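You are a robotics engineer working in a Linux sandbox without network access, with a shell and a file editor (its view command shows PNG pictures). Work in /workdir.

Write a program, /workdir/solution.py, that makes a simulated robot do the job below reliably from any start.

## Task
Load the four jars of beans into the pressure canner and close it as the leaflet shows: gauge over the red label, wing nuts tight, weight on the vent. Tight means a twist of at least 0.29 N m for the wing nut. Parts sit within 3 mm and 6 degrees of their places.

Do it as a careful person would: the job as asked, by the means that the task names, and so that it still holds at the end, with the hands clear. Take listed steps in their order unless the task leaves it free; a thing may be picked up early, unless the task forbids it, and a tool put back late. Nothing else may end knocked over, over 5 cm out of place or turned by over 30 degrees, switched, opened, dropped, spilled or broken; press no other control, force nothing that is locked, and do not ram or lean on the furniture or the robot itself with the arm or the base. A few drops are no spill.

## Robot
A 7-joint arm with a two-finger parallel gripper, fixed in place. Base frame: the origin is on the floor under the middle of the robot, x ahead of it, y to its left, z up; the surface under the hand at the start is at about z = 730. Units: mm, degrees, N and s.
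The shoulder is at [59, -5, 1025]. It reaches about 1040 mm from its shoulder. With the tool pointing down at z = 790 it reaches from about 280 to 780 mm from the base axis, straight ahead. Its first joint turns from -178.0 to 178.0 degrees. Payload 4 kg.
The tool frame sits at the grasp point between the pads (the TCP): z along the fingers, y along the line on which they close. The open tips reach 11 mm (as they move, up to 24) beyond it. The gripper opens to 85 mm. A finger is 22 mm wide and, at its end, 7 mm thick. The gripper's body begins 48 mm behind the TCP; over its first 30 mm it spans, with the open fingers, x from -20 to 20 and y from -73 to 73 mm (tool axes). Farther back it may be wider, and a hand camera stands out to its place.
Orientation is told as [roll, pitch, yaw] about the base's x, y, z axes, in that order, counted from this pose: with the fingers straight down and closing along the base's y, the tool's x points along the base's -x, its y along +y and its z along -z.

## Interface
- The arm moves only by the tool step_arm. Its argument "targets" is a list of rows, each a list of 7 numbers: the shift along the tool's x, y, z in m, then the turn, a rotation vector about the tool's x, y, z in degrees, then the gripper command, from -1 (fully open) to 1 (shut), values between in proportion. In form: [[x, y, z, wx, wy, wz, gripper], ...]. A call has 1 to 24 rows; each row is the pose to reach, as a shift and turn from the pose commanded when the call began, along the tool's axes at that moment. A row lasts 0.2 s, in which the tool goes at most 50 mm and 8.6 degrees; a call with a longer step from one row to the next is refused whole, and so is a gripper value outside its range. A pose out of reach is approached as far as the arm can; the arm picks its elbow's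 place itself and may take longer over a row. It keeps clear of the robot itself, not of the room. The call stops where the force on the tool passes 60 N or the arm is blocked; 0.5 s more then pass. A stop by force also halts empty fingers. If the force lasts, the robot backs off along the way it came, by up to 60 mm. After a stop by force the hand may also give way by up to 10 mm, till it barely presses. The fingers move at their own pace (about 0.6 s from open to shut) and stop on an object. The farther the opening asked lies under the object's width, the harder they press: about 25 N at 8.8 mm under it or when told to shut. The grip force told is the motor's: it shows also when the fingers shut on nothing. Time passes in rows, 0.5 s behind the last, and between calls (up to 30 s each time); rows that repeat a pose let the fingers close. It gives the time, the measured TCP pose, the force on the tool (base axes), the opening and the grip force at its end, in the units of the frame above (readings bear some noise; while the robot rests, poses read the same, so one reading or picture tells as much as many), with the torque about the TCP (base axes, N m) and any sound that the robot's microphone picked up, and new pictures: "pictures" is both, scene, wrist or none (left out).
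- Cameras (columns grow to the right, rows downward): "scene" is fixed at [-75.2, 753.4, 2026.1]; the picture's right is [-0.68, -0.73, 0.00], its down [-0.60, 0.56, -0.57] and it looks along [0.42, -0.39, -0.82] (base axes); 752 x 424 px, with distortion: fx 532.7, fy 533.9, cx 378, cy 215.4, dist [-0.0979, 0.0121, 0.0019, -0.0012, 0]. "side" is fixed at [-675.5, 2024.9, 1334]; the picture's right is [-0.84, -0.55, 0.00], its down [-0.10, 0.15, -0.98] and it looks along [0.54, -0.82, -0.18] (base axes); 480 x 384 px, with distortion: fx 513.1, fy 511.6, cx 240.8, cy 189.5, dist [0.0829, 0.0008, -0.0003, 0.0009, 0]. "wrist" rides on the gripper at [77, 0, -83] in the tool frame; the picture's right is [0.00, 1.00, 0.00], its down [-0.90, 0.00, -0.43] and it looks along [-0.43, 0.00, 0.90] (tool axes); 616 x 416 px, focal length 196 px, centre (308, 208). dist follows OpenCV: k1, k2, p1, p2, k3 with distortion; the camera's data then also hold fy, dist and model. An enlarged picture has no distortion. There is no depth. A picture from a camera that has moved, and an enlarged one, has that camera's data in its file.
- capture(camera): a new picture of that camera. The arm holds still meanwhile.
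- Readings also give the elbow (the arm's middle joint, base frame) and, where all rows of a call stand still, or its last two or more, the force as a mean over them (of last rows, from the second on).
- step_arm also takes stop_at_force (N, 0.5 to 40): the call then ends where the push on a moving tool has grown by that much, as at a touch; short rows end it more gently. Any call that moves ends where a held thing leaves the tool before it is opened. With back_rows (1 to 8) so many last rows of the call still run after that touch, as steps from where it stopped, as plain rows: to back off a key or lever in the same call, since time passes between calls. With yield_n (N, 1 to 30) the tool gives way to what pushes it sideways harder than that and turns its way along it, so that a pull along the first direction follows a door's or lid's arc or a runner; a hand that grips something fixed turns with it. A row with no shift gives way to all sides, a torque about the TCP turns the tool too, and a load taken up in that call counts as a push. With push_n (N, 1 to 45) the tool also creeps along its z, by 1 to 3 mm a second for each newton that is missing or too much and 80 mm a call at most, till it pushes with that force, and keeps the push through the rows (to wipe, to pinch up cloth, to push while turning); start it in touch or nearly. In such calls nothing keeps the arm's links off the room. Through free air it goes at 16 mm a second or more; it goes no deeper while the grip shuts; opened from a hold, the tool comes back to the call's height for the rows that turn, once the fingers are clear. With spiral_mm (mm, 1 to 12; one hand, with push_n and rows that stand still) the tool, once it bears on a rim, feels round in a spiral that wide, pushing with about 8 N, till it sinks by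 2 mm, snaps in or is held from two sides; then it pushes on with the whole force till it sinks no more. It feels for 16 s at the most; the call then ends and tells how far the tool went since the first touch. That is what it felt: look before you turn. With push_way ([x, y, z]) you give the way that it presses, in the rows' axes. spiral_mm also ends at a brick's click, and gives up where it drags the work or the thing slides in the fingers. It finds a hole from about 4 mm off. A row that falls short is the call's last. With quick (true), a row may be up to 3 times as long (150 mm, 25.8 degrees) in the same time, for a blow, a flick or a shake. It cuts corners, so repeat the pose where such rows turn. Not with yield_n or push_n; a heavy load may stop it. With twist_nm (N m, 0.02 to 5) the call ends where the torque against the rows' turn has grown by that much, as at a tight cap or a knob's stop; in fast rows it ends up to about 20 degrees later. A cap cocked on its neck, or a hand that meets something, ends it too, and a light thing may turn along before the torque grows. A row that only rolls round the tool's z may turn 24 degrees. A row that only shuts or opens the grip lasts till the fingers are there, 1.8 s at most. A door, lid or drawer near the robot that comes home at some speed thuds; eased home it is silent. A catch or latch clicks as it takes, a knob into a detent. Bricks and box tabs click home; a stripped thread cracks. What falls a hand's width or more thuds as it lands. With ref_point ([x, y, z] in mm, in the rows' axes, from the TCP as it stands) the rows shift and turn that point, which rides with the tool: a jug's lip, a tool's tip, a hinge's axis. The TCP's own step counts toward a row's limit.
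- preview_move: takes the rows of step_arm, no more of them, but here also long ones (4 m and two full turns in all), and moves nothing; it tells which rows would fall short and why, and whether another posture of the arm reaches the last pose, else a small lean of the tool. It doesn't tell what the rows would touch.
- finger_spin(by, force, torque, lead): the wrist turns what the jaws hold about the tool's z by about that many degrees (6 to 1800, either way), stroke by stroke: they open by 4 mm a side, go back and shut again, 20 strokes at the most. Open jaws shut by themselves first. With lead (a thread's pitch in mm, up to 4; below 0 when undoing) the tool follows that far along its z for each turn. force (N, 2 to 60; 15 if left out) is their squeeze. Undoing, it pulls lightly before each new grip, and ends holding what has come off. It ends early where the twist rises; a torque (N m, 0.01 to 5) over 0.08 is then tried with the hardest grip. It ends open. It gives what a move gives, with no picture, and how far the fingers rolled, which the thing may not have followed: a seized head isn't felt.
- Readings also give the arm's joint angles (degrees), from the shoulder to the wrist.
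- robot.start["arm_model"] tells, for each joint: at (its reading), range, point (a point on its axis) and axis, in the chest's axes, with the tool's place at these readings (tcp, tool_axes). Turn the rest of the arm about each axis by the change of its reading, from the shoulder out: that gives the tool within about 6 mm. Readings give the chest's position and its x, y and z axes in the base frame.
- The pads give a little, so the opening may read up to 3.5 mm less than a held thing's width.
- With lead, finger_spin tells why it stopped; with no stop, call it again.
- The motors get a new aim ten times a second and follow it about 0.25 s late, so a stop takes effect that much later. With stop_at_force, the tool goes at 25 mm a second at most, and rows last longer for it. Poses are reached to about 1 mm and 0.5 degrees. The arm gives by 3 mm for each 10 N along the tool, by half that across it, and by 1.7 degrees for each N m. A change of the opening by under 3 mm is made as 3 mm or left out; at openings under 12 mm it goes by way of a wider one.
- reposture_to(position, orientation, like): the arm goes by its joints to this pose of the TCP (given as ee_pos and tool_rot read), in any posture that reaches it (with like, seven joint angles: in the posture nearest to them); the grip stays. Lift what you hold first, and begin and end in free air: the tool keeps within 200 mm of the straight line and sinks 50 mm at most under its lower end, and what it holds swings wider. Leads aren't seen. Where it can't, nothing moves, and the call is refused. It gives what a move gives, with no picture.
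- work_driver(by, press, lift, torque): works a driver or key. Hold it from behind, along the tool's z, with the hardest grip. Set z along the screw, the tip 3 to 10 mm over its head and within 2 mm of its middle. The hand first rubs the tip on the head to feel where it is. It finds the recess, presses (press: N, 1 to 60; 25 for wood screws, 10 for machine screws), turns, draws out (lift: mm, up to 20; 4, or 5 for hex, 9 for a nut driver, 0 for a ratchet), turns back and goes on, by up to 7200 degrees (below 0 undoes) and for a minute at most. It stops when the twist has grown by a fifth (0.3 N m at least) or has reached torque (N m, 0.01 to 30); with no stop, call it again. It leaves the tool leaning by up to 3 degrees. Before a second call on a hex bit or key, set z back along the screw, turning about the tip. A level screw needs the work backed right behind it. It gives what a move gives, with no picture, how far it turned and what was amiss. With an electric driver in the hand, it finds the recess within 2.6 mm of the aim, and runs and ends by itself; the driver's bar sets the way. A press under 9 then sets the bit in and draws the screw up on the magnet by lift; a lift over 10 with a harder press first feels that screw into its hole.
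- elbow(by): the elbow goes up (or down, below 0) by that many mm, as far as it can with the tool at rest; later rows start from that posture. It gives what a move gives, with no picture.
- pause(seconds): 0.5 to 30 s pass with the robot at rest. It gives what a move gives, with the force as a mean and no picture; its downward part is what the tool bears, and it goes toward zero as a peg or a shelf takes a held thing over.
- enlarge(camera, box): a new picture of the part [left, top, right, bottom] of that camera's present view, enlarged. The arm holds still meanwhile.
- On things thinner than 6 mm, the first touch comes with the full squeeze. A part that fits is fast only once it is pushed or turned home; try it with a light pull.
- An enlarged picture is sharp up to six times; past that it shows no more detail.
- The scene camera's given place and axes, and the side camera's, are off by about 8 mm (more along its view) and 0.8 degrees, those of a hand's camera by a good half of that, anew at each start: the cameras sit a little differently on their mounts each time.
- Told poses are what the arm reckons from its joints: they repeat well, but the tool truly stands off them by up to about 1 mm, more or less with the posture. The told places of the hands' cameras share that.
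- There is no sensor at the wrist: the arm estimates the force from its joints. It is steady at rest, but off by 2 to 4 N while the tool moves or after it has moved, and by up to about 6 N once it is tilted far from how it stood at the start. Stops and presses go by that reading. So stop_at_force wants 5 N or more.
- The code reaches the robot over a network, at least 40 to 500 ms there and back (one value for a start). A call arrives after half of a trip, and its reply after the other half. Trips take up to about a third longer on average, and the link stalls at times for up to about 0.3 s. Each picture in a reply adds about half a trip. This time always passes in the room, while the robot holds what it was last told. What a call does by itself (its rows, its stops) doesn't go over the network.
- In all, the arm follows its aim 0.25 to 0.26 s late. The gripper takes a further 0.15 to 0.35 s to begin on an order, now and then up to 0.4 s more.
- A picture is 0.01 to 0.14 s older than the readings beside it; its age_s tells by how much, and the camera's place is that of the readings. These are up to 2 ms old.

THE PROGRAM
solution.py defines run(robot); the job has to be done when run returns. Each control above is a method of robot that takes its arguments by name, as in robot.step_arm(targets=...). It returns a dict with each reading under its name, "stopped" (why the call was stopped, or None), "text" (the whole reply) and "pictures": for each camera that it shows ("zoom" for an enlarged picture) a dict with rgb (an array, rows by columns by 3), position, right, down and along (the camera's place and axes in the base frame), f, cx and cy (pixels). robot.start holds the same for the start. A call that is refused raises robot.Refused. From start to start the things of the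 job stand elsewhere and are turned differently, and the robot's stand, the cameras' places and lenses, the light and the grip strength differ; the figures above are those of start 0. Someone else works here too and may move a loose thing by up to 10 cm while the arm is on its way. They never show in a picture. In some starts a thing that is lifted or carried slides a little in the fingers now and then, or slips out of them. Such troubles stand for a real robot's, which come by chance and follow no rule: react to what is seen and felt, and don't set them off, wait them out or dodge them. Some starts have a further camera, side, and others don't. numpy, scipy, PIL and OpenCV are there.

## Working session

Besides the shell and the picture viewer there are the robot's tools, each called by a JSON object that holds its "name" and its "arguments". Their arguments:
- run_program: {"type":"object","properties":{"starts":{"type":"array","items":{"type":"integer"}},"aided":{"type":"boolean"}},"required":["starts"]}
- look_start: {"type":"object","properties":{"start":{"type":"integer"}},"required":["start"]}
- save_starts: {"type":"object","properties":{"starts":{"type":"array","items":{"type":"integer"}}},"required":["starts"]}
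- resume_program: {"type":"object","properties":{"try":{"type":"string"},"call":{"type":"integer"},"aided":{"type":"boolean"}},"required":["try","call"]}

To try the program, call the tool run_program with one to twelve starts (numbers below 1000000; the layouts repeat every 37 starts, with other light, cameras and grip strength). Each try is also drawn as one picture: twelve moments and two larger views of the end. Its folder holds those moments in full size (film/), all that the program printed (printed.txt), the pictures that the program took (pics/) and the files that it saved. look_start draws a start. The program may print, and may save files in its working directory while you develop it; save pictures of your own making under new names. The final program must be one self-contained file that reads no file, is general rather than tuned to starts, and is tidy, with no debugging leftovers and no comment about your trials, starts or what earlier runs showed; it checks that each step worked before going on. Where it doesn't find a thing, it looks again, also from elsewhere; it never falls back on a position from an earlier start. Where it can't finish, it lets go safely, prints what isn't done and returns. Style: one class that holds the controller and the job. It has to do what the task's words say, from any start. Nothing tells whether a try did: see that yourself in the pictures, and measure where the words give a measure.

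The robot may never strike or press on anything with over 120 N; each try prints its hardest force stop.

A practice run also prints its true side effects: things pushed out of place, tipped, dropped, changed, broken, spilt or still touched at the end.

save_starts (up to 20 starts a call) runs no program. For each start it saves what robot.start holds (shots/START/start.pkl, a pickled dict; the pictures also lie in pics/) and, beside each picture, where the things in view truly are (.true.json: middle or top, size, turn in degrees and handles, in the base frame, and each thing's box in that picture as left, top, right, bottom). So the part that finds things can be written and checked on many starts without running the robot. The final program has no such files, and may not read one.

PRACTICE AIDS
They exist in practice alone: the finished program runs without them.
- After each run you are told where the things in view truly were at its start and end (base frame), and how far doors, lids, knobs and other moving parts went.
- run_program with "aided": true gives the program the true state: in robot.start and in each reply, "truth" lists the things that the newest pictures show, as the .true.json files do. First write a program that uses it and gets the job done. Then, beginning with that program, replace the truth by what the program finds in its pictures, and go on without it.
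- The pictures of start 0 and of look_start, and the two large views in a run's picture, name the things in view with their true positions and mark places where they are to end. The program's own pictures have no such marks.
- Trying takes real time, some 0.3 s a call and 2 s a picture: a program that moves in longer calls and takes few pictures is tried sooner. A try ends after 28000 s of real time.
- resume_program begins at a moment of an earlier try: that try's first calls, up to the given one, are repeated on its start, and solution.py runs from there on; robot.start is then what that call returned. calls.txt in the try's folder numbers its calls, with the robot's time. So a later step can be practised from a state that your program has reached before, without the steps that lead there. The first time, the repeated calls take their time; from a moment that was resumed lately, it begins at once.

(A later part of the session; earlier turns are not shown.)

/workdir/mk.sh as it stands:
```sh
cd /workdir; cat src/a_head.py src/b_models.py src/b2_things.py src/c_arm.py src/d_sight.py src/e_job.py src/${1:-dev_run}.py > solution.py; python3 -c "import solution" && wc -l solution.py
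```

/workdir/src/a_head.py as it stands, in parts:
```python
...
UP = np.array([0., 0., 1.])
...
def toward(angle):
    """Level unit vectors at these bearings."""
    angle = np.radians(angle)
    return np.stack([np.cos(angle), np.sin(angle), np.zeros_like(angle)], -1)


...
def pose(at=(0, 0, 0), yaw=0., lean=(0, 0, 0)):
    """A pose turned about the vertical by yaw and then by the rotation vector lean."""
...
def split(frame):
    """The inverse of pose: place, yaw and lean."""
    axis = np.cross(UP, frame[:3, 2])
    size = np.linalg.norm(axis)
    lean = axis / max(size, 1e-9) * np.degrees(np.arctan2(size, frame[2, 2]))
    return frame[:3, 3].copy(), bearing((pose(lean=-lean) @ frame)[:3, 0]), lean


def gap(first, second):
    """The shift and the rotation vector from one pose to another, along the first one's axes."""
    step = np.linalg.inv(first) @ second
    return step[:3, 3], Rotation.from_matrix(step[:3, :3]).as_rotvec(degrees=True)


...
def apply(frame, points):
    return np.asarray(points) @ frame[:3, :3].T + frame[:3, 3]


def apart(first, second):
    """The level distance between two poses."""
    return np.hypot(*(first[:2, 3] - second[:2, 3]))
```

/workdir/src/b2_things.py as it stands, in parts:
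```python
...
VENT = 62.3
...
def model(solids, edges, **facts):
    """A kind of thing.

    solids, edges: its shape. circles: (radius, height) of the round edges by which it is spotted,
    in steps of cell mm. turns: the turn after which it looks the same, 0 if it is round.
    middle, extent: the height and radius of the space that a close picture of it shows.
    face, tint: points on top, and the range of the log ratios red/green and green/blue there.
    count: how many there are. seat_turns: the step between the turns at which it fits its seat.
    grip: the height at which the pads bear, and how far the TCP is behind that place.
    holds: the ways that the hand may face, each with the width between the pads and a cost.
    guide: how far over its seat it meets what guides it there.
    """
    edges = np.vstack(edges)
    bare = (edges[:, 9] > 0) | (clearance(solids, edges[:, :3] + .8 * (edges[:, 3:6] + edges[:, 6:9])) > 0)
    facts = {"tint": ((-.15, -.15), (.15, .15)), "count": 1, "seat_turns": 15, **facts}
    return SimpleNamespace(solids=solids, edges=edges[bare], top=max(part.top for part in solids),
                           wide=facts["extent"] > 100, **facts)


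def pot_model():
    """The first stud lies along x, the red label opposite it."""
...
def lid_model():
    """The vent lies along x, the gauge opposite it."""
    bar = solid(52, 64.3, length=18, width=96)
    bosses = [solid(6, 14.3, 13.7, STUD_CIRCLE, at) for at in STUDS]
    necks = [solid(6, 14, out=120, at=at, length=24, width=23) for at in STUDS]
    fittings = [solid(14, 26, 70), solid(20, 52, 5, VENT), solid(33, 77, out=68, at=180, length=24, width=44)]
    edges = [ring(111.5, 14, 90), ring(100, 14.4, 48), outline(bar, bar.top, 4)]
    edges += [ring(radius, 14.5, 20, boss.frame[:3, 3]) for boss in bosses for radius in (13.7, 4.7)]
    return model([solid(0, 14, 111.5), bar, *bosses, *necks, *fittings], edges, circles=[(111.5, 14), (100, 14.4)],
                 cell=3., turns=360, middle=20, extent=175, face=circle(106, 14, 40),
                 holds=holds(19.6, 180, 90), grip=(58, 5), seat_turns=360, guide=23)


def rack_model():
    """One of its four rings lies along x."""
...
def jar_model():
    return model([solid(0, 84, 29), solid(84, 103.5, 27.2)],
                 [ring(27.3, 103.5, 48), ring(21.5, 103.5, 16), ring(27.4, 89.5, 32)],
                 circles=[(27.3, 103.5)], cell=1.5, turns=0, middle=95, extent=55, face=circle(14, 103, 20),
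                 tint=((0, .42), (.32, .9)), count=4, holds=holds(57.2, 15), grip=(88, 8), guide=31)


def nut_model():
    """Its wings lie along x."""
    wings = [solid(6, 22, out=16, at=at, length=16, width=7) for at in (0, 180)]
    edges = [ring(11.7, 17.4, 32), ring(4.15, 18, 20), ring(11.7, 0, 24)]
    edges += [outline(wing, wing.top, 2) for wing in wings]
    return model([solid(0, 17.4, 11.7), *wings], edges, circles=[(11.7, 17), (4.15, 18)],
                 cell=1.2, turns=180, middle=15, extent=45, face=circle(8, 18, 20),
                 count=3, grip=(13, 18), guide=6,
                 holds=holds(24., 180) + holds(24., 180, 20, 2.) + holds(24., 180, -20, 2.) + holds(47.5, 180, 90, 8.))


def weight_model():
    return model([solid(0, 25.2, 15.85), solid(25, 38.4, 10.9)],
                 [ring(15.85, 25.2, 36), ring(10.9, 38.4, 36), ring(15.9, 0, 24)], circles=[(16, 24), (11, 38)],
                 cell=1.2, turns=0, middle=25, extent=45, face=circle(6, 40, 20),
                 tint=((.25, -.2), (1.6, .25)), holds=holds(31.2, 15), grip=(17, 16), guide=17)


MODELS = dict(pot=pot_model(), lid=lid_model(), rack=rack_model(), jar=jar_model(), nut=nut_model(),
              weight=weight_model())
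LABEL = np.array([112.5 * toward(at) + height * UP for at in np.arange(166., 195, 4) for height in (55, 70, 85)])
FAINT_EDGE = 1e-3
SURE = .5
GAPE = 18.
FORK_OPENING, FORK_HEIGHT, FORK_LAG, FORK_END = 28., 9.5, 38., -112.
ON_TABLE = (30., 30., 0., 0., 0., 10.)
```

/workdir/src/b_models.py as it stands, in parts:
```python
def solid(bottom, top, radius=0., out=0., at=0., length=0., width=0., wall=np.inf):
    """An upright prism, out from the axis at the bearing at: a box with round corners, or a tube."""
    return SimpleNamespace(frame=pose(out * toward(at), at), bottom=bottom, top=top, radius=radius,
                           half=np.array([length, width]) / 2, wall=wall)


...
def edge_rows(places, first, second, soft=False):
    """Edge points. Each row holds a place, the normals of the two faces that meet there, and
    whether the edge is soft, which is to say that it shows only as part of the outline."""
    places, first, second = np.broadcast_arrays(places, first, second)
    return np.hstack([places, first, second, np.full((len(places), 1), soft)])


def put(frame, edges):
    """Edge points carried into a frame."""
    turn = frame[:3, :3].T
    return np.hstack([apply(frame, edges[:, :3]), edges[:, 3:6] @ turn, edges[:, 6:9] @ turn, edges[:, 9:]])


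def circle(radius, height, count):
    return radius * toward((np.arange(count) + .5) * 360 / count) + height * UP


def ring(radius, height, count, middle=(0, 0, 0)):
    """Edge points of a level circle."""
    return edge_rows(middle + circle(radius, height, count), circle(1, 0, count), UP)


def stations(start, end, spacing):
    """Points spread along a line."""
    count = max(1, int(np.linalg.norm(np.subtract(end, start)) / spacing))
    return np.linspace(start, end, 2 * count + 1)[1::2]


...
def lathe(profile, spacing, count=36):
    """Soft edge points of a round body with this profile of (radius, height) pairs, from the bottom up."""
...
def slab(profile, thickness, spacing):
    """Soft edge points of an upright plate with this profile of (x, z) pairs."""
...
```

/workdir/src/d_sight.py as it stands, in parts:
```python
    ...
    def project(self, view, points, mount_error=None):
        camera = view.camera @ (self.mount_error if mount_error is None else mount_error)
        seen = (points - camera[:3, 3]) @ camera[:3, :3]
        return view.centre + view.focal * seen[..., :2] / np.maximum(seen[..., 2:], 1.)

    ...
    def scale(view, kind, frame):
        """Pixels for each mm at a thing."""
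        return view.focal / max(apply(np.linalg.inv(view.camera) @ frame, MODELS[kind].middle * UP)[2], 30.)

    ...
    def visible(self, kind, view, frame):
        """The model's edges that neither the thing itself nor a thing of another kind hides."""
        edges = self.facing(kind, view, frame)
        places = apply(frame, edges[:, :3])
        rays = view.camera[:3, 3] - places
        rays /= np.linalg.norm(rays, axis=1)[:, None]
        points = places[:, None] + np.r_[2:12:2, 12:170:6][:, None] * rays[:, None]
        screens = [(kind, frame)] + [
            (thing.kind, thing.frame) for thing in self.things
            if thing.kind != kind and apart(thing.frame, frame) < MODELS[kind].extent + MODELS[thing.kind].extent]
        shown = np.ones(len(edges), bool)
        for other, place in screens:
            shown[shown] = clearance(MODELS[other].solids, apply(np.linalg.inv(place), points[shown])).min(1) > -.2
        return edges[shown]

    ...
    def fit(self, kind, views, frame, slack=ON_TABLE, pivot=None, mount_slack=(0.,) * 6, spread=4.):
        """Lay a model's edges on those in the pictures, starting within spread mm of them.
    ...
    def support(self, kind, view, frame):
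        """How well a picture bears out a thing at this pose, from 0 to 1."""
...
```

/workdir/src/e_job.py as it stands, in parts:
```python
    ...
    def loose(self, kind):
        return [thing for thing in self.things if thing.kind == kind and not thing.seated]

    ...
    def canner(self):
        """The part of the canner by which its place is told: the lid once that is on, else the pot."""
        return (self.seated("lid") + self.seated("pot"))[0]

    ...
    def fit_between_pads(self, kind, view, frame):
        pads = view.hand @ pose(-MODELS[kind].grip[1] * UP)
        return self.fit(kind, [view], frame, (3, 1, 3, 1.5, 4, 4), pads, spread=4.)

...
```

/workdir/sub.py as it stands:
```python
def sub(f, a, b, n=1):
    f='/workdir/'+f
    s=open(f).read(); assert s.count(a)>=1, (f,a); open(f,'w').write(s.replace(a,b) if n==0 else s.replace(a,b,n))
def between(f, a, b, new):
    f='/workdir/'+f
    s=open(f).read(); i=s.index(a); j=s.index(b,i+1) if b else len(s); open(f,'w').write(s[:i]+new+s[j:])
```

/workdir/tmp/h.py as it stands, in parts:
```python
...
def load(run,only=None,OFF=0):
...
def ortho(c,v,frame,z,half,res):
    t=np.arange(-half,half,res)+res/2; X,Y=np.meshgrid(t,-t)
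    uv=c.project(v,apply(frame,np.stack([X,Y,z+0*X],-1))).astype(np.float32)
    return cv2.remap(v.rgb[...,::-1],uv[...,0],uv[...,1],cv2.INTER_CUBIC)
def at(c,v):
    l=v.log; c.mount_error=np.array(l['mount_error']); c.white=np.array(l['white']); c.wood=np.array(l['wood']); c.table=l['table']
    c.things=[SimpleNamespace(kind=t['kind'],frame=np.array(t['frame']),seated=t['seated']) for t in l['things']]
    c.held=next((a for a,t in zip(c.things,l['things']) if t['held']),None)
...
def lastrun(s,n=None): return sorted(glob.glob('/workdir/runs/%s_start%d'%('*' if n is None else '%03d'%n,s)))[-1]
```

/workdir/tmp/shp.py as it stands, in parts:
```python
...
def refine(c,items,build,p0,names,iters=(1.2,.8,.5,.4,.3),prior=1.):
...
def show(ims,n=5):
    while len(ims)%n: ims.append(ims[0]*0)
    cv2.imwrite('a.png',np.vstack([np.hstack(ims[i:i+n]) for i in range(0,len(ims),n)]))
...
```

View /workdir/start0/pics/000_scene.png

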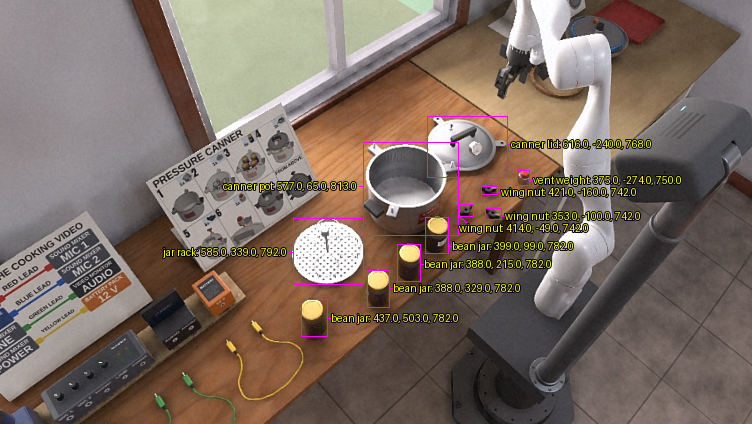

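View /workdir/tmp/a.png

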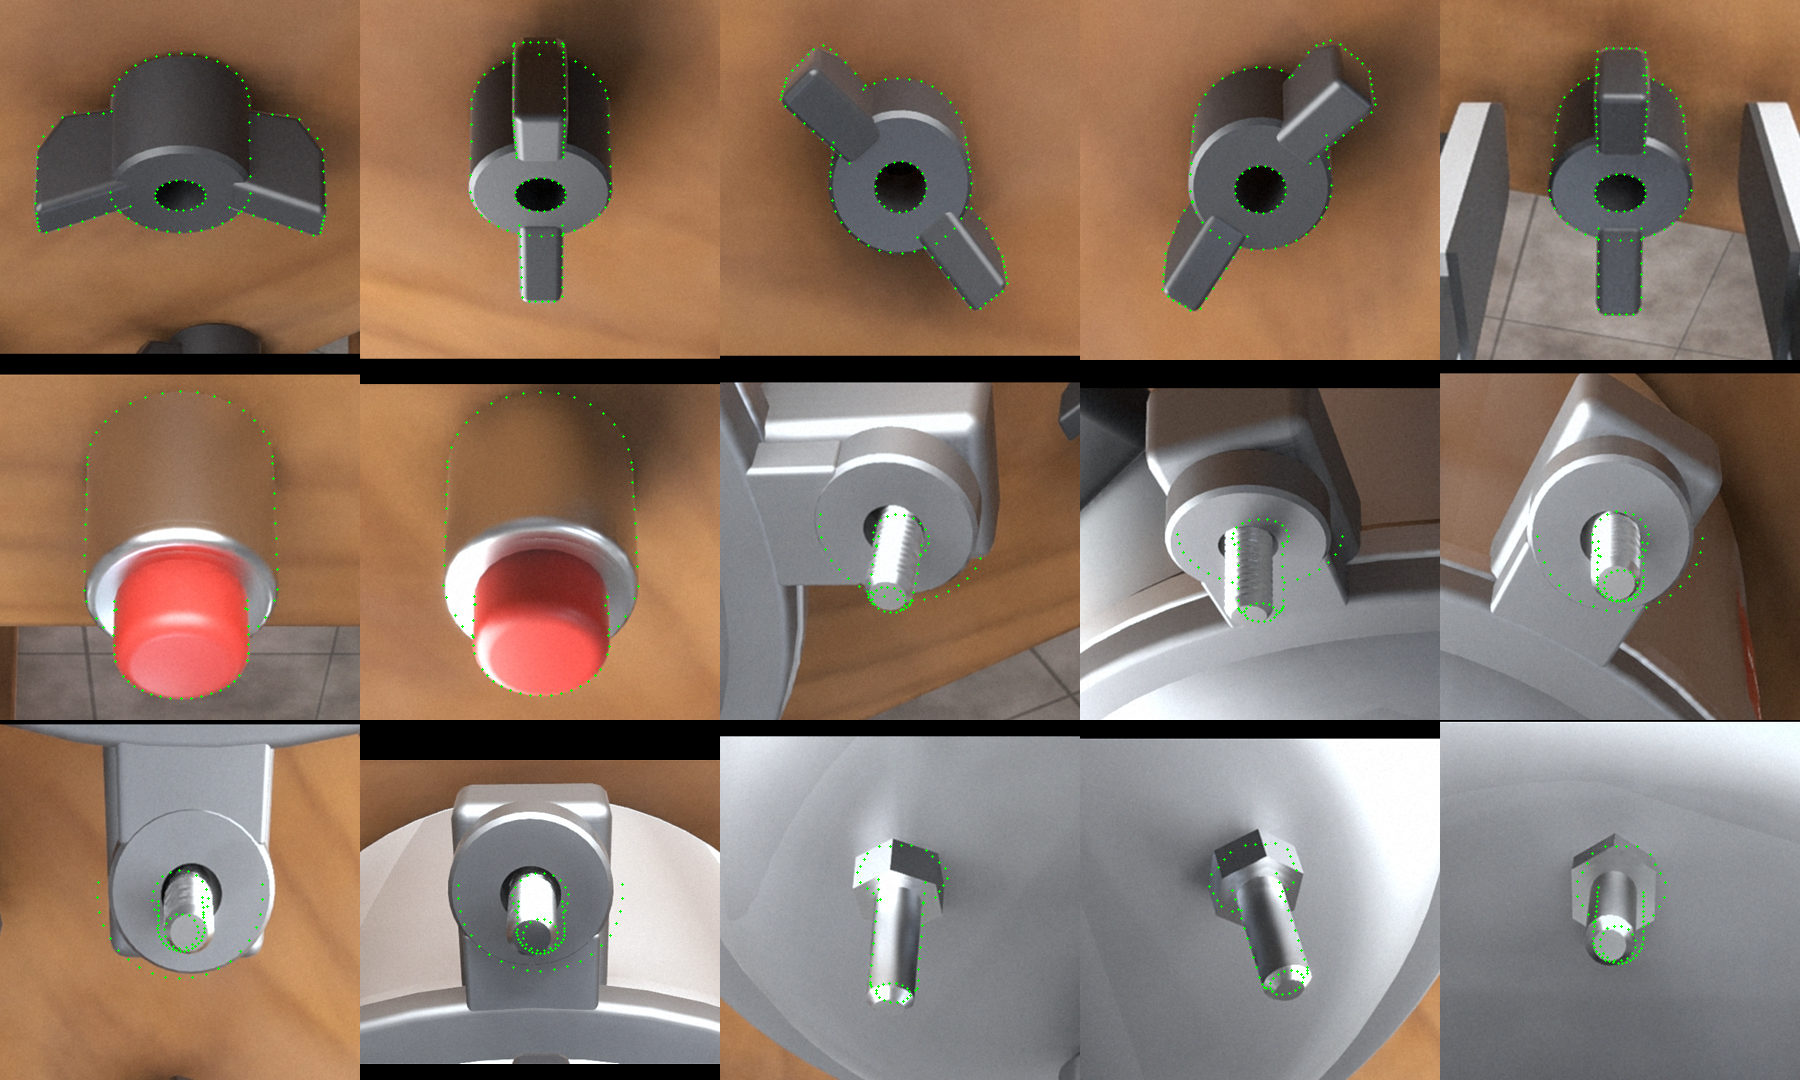

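```bash
cd /workdir && ls runs | tr '\n' ' '; echo; grep -E "TRY|held" runs/024_start0/dev.txt | cut -c1-220 | head -40; sed -n 1,400p runs/024_start0/calls.txt | tail -5
```

```text
002_start0 003_start0 004_start0 005_start0 006_start0 007_start0 008_start0 009_start0 010_start0 011_start0 012_start0 013_start0 014_start19 014_start7 015_start0 015_start1 015_start2 015_start3 015_start4 015_start5 015_start6 015_start8 015_start9 016_start0 017_start0 018_start0 019_start0 020_start0 021_start0 022_start0 023_start0 024_start0 025_start0 
  14 held nut 0.65 [-0.1  0.1 -0.1] [-0.2 -0.1  0.1] true[-0.7 -0.9 -0. ] tilt 0/0
  44 held nut 0.64 [-0.5  0.  -1.3] [-0.  -2.9  0.3] true[ 1.2 -1.4  1.1] tilt 0/3
  47 TRY 0 0 True [-0.4 -0.8  8. ] [0.3 0.5 3.6] [-2.0, -0.7, 5.9] true[ 1.1 -0.6  1.5] tilt 3/0
  50 held nut 0.59 [-0.3 -0.1 -0.4] [-0.6 -1.4 -1. ] true[ 1.6 -1.   1.9] tilt 3/2
  53 TRY 0 0 True [-0.3 -0.7  9.1] [-0.6 -0.2  2.6] [-0.5, -1.5, 6.7] true[ 2.1 -1.   1.5] tilt 5/0
  56 held nut 0.59 [-0. -0. -0.] [-0.1  0.1  0.2] true[ 1.7 -1.3  1.5] tilt 5/0
  59 TRY 0.8 0 True [ 0.9 -0.1  8.8] [0.5 0.4 3.3] [-1.0, 0.1, 7.1] true[ 1.9 -1.6  1.8] tilt 5/0
  62 held nut 0.58 [-0. -0.  0.] [-0.1  0.2 -0. ] true[ 1.3 -1.6  1.9] tilt 5/0
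  65 TRY -0.8 0 True [-0.6  0.2  9.6] [-1.  -0.   2.3] [-0.1, 0.0, 4.9] true[ 1.4 -1.2  1.8] tilt 5/0
  68 held nut 0.59 [0.1 0.  0.1] [0.1 0.  0.1] true[ 1.3 -1.   1.5] tilt 5/0
  71 TRY 0 0.8 True [0.1 0.5 8.6] [-0.2  0.7  2.4] [-1.0, -0.1, 5.4] true[ 1.6 -0.8  1.7] tilt 5/0
  74 held nut 0.57 [-0.  -0.  -0.1] [-0.1 -0.   0. ] true[ 1.8 -1.3  2.2] tilt 5/0
  77 TRY 0 -0.8 True [-0.8 -0.5  8.2] [-0.4 -0.7  2.7] [-2.8, -0.3, 5.2] true[ 1.8 -1.5  2.4] tilt 5/0
  80 held nut 0.59 [-0.  0. -0.] [ 0.   0.1 -0.2] true[ 1.7 -1.4  1.5] tilt 5/0
  83 TRY 1.5 0 True [1.6 0.1 8.5] [ 1.  -0.3  3.5] [0.1, -0.5, 5.6] true[ 1.5 -0.9  2.7] tilt 4/0
  86 held nut 0.6 [ 0. -0.  0.] [0.  0.1 0.1] true[ 1.7 -0.8  1.9] tilt 5/0
  89 TRY -1.5 0 True [-1.2 -0.4  8.6] [-1.9  0.3 -1.1] [0.5, 0.8, 1.0] true[ 1.3 -1.4  2.2] tilt 3/0
  92 held nut 0.61 [-0.3  0.  -0. ] [ 0.1 -1.5 -1.7] true[ 1.8 -1.4  1.9] tilt 3/2
  95 TRY 0 1.5 True [-0.3  1.1  9.8] [-0.   0.6  2.8] [-2.0, -2.0, 7.1] true[ 2.4 -0.8  2.3] tilt 5/0
  98 held nut 0.61 [-0.1  0.1 -0.1] [ 0.3  0.1 -0.2] true[ 1.8 -1.5  2.2] tilt 5/0
 101 TRY 0 -1.5 True [-0.5 -1.5  9.2] [ 0.6 -1.3  3.5] [-1.2, -1.6, 8.4] true[ 1.8 -0.8  2.6] tilt 5/0
 104 held nut 0.59 [ 0. -0.  0.] [0.  0.  0.2] true[ 2.2 -0.8  2.2] tilt 5/0
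 107 TRY 0 2.2 True [-0.4  2.1  8.7] [-0.4  1.8  3. ] [-2.6, -2.0, 5.6] true[ 1.8 -1.   2.1] tilt 5/0
 110 held nut 0.58 [-0.1 -0.  -0. ] [-0.3  0.  -0.2] true[ 2.3 -1.   2.3] tilt 5/0
 113 TRY 0 -2.2 True [ 0.  -2.1  9.6] [-0.1 -2.5  3.8] [0.5, -0.6, 8.8] true[ 1.7 -0.7  2.3] tilt 5/0
 116 held nut 0.59 [0.1 0.  0.1] [ 0.2  0.1 -0.1] true[ 1.7 -1.6  2.3] tilt 4/0
 119 TRY 2.2 0 True [2.5 0.6 9.4] [2.1 0.1 3.6] [0.9, 0.0, 7.0] true[ 1.3 -1.1  2.6] tilt 5/0
 122 held nut 0.59 [-0. -0.  0.] [-0.1  0.1  0. ] true[ 1.5 -1.5  2.2] tilt 5/0
 125 TRY -2.2 0 True [-2.2  0.8  8.8] [-2.  -0.  -0.8] [0.7, 2.1, 1.5] true[ 1.6 -1.2  1.9] tilt 3/0
 128 held nut 0.58 [-0.1  0.  -0.2] [ 0.1 -1.1 -1.2] true[ 2.2 -1.   2.2] tilt 4/1
 131 TRY 0 0 True [ 0.2 -0.4  9.5] [-0.7  0.3  2.2] [0.2, -0.5, 5.9] true[ 2.1 -1.5  1.9] tilt 4/0
384 599.0 s enlarge
385 600.3 s step_arm
386 603.3 s step_arm
387 603.5 s capture
388 605.1 s step_arm
```

```bash
cd /workdir/tmp && cat > shp2.py <<'E'
from shp import *
c,V,T=load(lastrun(0,25)); at(c,V[0]); lid=[t for t in c.things if t.kind=='lid'][0].frame
G=lambda k:[v for v in V if v.tag==k]
_,V2,_=load(lastrun(0,24),lambda l:l['call']<46,256); at(c,V[0])
def stud(p):
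    r,T,R,ch,h,z,B=p
    return [solid(0,z-.5,B-.3,wall=B-h-.6),solid(0,T-ch-.3,R-.3)],[ring(r,T,16),lathe([(R,z),(R,T-ch),(r,T)],2),ring(h,z,20),ring(B,z,32)]
def pre(build,p,views,F):
    S,E=build(p); MODELS['x']=SimpleNamespace(solids=S,edges=np.vstack(E),middle=15,extent=45); c.things=[]
    best=max((c.fit('x',views,F@pose((dx,dy,0)),(5,5,0,0,0,0),spread=1.5) for dx in (-2,0,2) for dy in (-2,0,2)),key=lambda F:sum(c.support('x',v,F) for v in views))
    print(gap(F,best)[0],[round(c.support('x',v,best),2) for v in views]); return best
p=[2.73,29.03,3.93,1.33,4.83,14.53,13.83]
A=pre(stud,p,G('stud'),lid@pose(133*toward(240.))); W=[v for v in V2 if v.log['call'] in (34,36,42)]; B=pre(stud,p,W,lid@pose((133,0,0)))
ims=refine(c,[(v,A) for v in G('stud')]+[(v,B) for v in W],stud,p,'r T R ch h z B'.split())[:6]
p=[2.53,32.03,4.03,1.53,7.03,10.03,0.03]
A=pre(vent,p,G('vent'),lid@pose((VENT,0,20)))
ims+=refine(c,[(v,A) for v in G('vent')],vent,p,'r T R ch hx z yaw'.split())
show(ims)
E
python3 shp2.py
```

```text
[ 1.92 -0.85  0.  ] [np.float64(0.55), np.float64(0.62), np.float64(0.7), np.float64(0.72)]
[-0.39  2.12  0.  ] [np.float64(0.61), np.float64(0.62), np.float64(0.77)]
r=2.96(0.04) T=29.16(0.27) R=3.94(0.04) ch=1.70(0.19) h=4.69(0.05) z=14.65(0.27) B=13.85(0.04) res [0.1  0.14 0.21 0.16 0.15 0.13 0.14]
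  shifts [-0.05 -0.04  0.01]
[0.68 1.29 0.  ] [np.float64(0.34), np.float64(0.34), np.float64(0.47), np.float64(0.32)]
r=2.87(0.09) T=32.31(0.30) R=3.94(0.03) ch=0.89(0.17) hx=7.02(0.07) z=9.74(0.33) yaw=-0.29(0.92) res [0.16 0.12 0.07 0.14]
  shifts [ 0.06  0.08 -0.  ]
```

View /workdir/tmp/a.png

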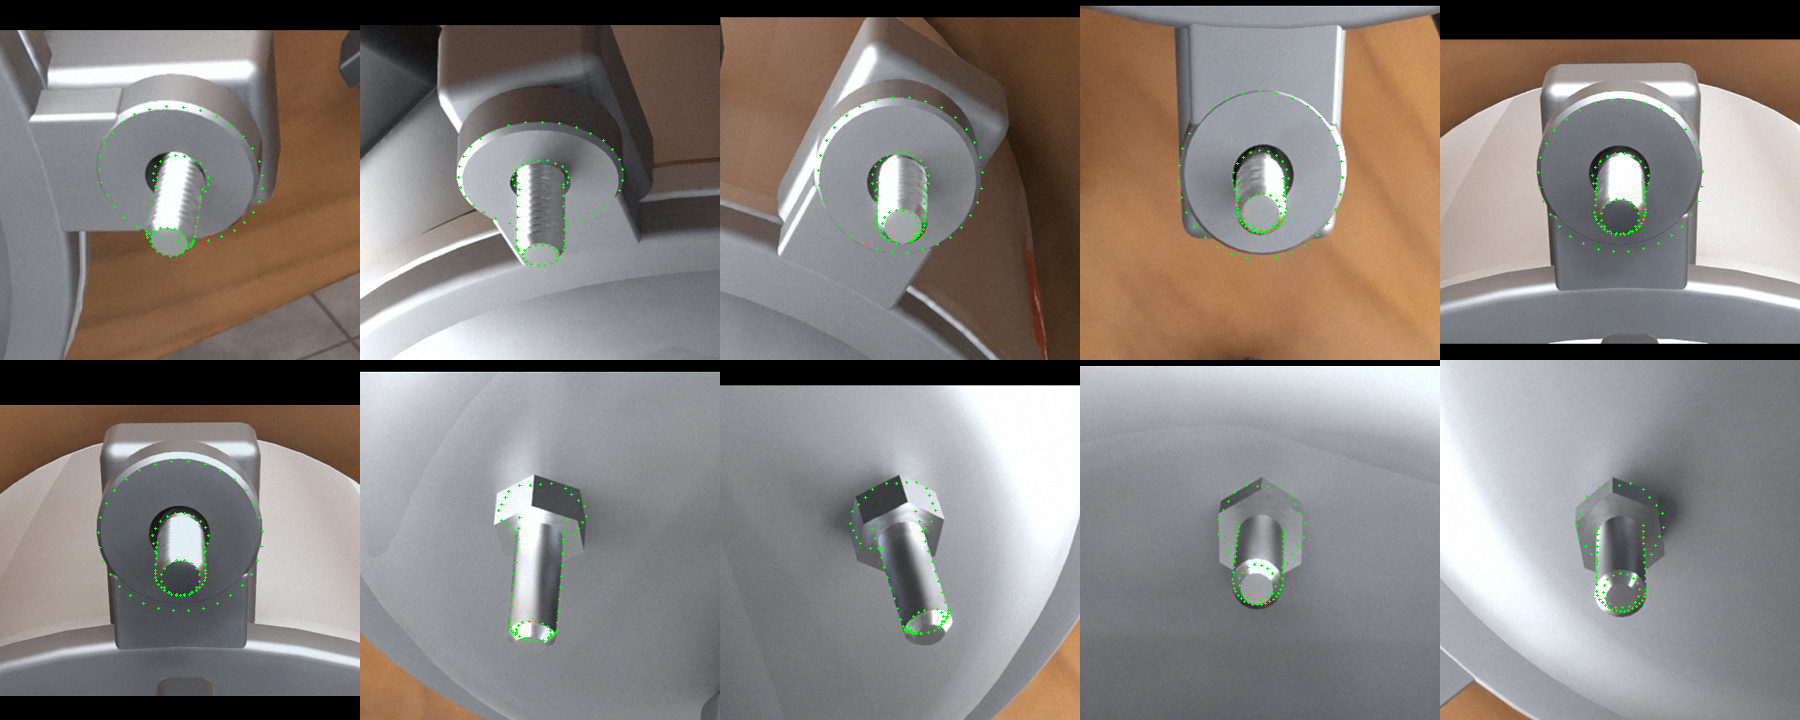

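```bash
cd /workdir/tmp && cat > shp3.py <<'E'
from shp import *
c,V,T=load(lastrun(0,25)); at(c,V[0]); lid=[t for t in c.things if t.kind=='lid'][0].frame
G=lambda k:[v for v in V if v.tag==k]
rows=[]
for name,F,zs,half in (('stud',lid@pose(133*toward(240.))@pose((1.9,-.9,0)),(12.5,14,29,30),16),('vent',lid@pose((VENT+.7,1.3,0)),(30,31.5,53,54.5),10)):
    print(name,F[:3,3])
    for z in zs:
        h=half if z<20 or (name=='vent' and z<40) else 6
        ims=[ortho(c,v,F,z,h,2*h/200) for v in G(name)]
        ims.append(np.mean(ims,0).astype(np.uint8))
        for im in ims: cv2.drawMarker(im,(100,100),(0,255,0),cv2.MARKER_CROSS,10)
        rows.append(np.hstack(ims))
cv2.imwrite('a.png',np.hstack([np.vstack(rows[:4]),np.vstack(rows[4:])]))
E
python3 shp3.py
```

```text
stud [492.38 -49.28 867.89]
vent [622.2   65.65 867.89]
```

View /workdir/tmp/a.png

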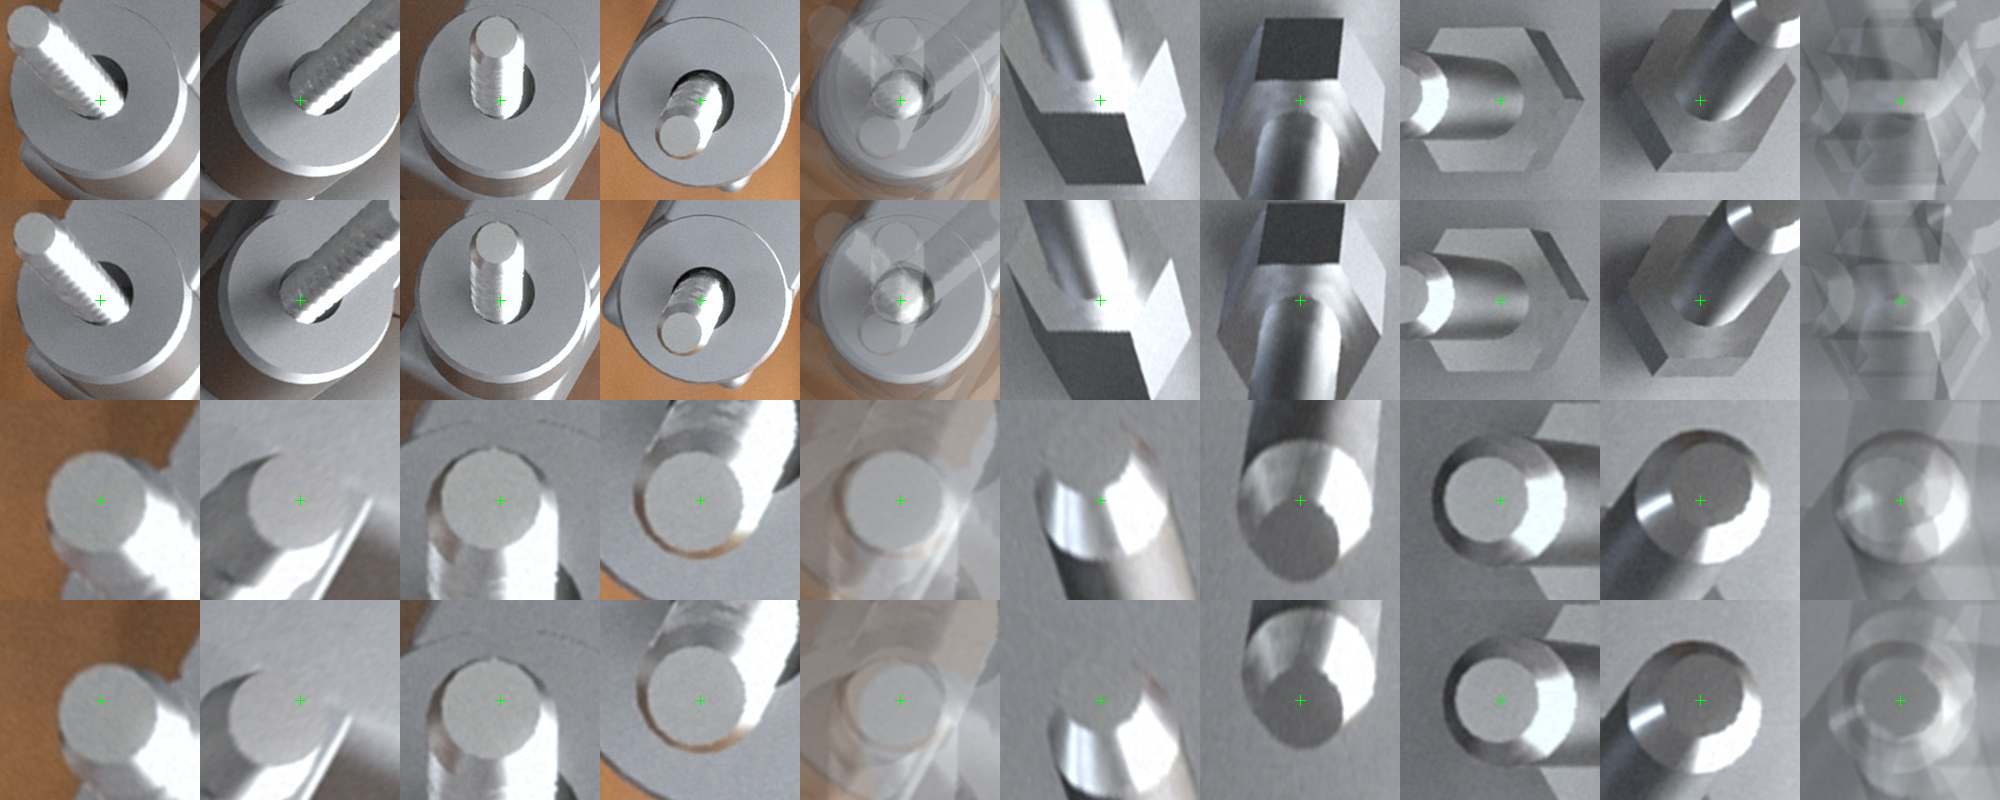

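```bash
cd /workdir && cat sub.py && cat > /tmp/p1.py <<'E'
import sys; sys.path.insert(0,'/workdir')
from sub import *
f='src/b2_things.py'
between(f,'def nut_model():','LABEL = ','''def nut_model():
    """Its wings lie along x."""
    wings = [solid(bottom, top, out=out, at=at, length=length, width=6) for at in (0, 180)
             for bottom, top, out, length in ((6, 18.5, 15, 8), (10, 21, 20.5, 5))]
    wing = slab([(11.7, 4.9), (19, 4.9), (23.6, 10.3), (23.7, 23.2), (7.5, 17.2)], 7.45, 2)
    hub = lathe([(0, 0), (11.8, 0), (11.8, 17.4), (0, 17.4)], 3)
    return model([solid(0, 17.3, 11.4), *wings], [hub, ring(4.25, 18, 20), wing, put(pose(yaw=180.), wing)],
                 circles=[(11.7, 17), (4.25, 18)], cell=1.2, turns=180, middle=15, extent=45, face=circle(8, 18, 20),
                 count=3, grip=(9.5, 17.5), guide=6, post="stud",
                 holds=holds(24., 180) + holds(24., 180, 20, 2.) + holds(24., 180, -20, 2.) + holds(47.5, 180, 90, 8.))


def weight_model():
    body = lathe([(0, 0), (16, 0), (16, 25), (15.45, 26.4), (14.1, 27), (10.9, 27), (10.9, 37.4), (10.15, 39.15),
                  (8.4, 39.9), (0, 39.9)], 3)
    return model([solid(0, 25, 15.5), solid(25, 38, 10.5)], [body, ring(10.9, 27.2, 24), ring(15.85, 25.4, 24)],
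                 circles=[(16, 24), (11, 38)], cell=1.2, turns=0, middle=25, extent=45, face=circle(6, 40, 20),
                 tint=((.25, -.2), (1.6, .25)), holds=holds(31.2, 15), grip=(15, 16), guide=19.6, post="vent")


def ear_model():
    """An ear of the lid, with the stud that stands through it. Heights count from the lid's underside."""
    return model([solid(7, 14, 13.5, wall=8.2), solid(0, 28, 4)], [ring(13.85, 14.2, 40), ring(4.7, 15, 20)],
                 circles=[(13.85, 14.2), (4.7, 15)], cell=.8, turns=0, middle=20, extent=24, fixed=True)


def stud_model():
    return model([solid(0, 27.5, 3.6)], [ring(3, 29, 20), lathe([(3.95, 16), (3.95, 28), (3, 29)], 1.5)],
                 middle=22, extent=20, fixed=True)


def vent_model():
    flats = [put(pose(yaw=yaw), edge_rows(stations((7, -3.5, 32), (7, 3.5, 32), 1.7), toward(0.), UP))
             for yaw in np.arange(30., 360, 60)]
    return model([solid(0, 52.5, 3.6)], [ring(2.5, 54.6, 16), ring(4, 53, 24), lathe([(4, 33), (4, 53)], 2), *flats],
                 middle=45, extent=20, fixed=True)


MODELS = dict(pot=pot_model(), lid=lid_model(), rack=rack_model(), jar=jar_model(), nut=nut_model(),
              weight=weight_model(), ear=ear_model(), stud=stud_model(), vent=vent_model())
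PARTS = ("lid", "rack", "jar", "nut", "weight")
''')
sub(f,'''    facts = {"tint": ((-.15, -.15), (.15, .15)), "count": 1, "seat_turns": 15, **facts}''','''    facts = {"tint": ((-.15, -.15), (.15, .15)), "count": 1, "seat_turns": 15, "post": None, "fixed": False, **facts}''')
sub(f,'''    guide: how far over its seat it meets what guides it there.
''','''    guide: how far over its seat it meets what guides it there. post: what it is put onto.
    fixed: whether it is a detail of the canner.
''')
sub(f,'solid(20, 52, 5, VENT)','solid(20, 54.6, 5, VENT)')
sub(f,'''edges += [ring(radius, 14.5, 20, boss.frame[:3, 3]) for boss in bosses for radius in (13.7, 4.7)]''','''edges += [ring(*size, 20, boss.frame[:3, 3]) for boss in bosses for size in ((13.85, 14.2), (4.7, 15))]''')
f='src/d_sight.py'
sub(f,'''            if thing.kind != kind and apart(thing.frame, frame) < MODELS[kind].extent + MODELS[thing.kind].extent]''','''            if thing.kind != kind and not (MODELS[kind].fixed and thing.seated)
            and apart(thing.frame, frame) < MODELS[kind].extent + MODELS[thing.kind].extent]''')
E
python3 /tmp/p1.py; cd tmp; cat > t6.py <<'E'
from h import *
c,V,T=load(lastrun(0,24),lambda l:l['call']<132,256)
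ref=None
for v in V:
    at(c,v)
    if 'grip' in v.tag:
        t=min(c.loose('nut'),key=lambda t:apart(t.frame,v.hand)); F=c.fit('nut',[v],t.frame,spread=3.)
        G=c.fit_between_pads('nut',v,F); print('grip',c.support('nut',v,F),*gap(F,G)); grasp=np.linalg.inv(F)@v.hand; seem=np.linalg.inv(F)@G; g0=grasp
    if 'watch_held' in v.tag:
        P=v.hand@np.linalg.inv(grasp)@seem; G=c.fit_between_pads('nut',v,P); pts=c.visible('nut',v,P)[:,:3]
        d=np.sqrt(((c.project(v,apply(G,pts))-c.project(v,apply(P,pts)))**2).sum(1).mean())/c.scale(v,'nut',P)
        F=G@np.linalg.inv(seem); tr=min([t for t in v.log['truth'] if t['name']=='wing nut'],key=lambda t:np.linalg.norm(t['centre']-F[:3,3]))
        print(v.log['call'],round(c.support('nut',v,G),2),round(d,2),*gap(v.hand@np.linalg.inv(g0),F),'true',tr['centre']-apply(F,[0,0,12]),tr['tilt'],np.linalg.norm(split(F)[2]).round(1))
        grasp=np.linalg.inv(F)@v.hand
E
python3 t6.py
```

```text
def sub(f, a, b, n=1):
    f='/workdir/'+f
    s=open(f).read(); assert s.count(a)>=1, (f,a); open(f,'w').write(s.replace(a,b) if n==0 else s.replace(a,b,n))
def between(f, a, b, new):
    f='/workdir/'+f
    s=open(f).read(); i=s.index(a); j=s.index(b,i+1) if b else len(s); open(f,'w').write(s[:i]+new+s[j:])
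grip 0.7342893118506889 [ 0.52 -0.24  0.5 ] [-0.84 -0.04  0.19]
14 0.71 0.64 [-0.95 -0.44 -0.88] [ 0.59  0.28 -0.36] true [ 0.16 -0.87  0.75] 0 0.6
44 0.69 0.09 [-1.09 -0.4  -1.16] [ 0.67 -0.05 -0.39] true [ 1.19 -1.53  0.85] 0 0.8
50 0.69 0.1 [-1.23 -0.4  -1.14] [ 0.61  0.41 -0.58] true [ 1.   -1.15  1.21] 3 3.3
56 0.67 0.05 [-1.21 -0.36 -1.09] [ 0.76  0.52 -0.48] true [ 0.96 -1.43  0.68] 5 5.2
62 0.66 0.05 [-1.39 -0.46 -1.24] [ 0.5   0.73 -0.5 ] true [ 0.78 -1.69  1.26] 5 5.2
68 0.65 0.04 [-1.28 -0.44 -1.13] [ 0.54  0.58 -0.55] true [ 0.73 -1.1   0.91] 5 4.9
74 0.65 0.06 [-1.23 -0.4  -1.05] [ 0.66  0.75 -0.45] true [ 1.11 -1.37  1.47] 5 5.3
80 0.67 0.04 [-1.26 -0.43 -1.09] [ 0.58  0.71 -0.56] true [ 1.06 -1.48  0.78] 5 5.1
86 0.66 0.03 [-1.31 -0.42 -1.13] [ 0.6   0.64 -0.56] true [ 1.18 -0.91  1.29] 5 5.0
92 0.65 0.92 [-1.25 -0.42 -0.84] [ 0.46 -0.71 -3.28] true [ 0.8  -1.46  0.84] 3 3.6
98 0.65 0.09 [-1.53 -0.36 -1.03] [ 0.7  -0.27 -3.55] true [ 0.88 -1.66  1.27] 5 5.2
104 0.67 0.05 [-1.41 -0.34 -0.88] [ 0.73 -0.32 -3.44] true [ 1.22 -1.02  1.14] 5 5.3
110 0.66 0.07 [-1.68 -0.34 -1.12] [ 0.74 -0.34 -3.56] true [ 1.49 -1.15  1.49] 5 5.2
116 0.63 0.06 [-1.46 -0.38 -0.91] [ 0.66 -0.27 -3.61] true [ 0.78 -1.71  1.33] 4 4.9
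122 0.66 0.03 [-1.59 -0.35 -1.01] [ 0.72 -0.23 -3.59] true [ 0.7  -1.68  1.37] 5 5.2
128 0.64 0.49 [-1.58 -0.4  -1.08] [ 0.43 -1.23 -5.06] true [ 1.22 -1.15  1.14] 4 4.0
```

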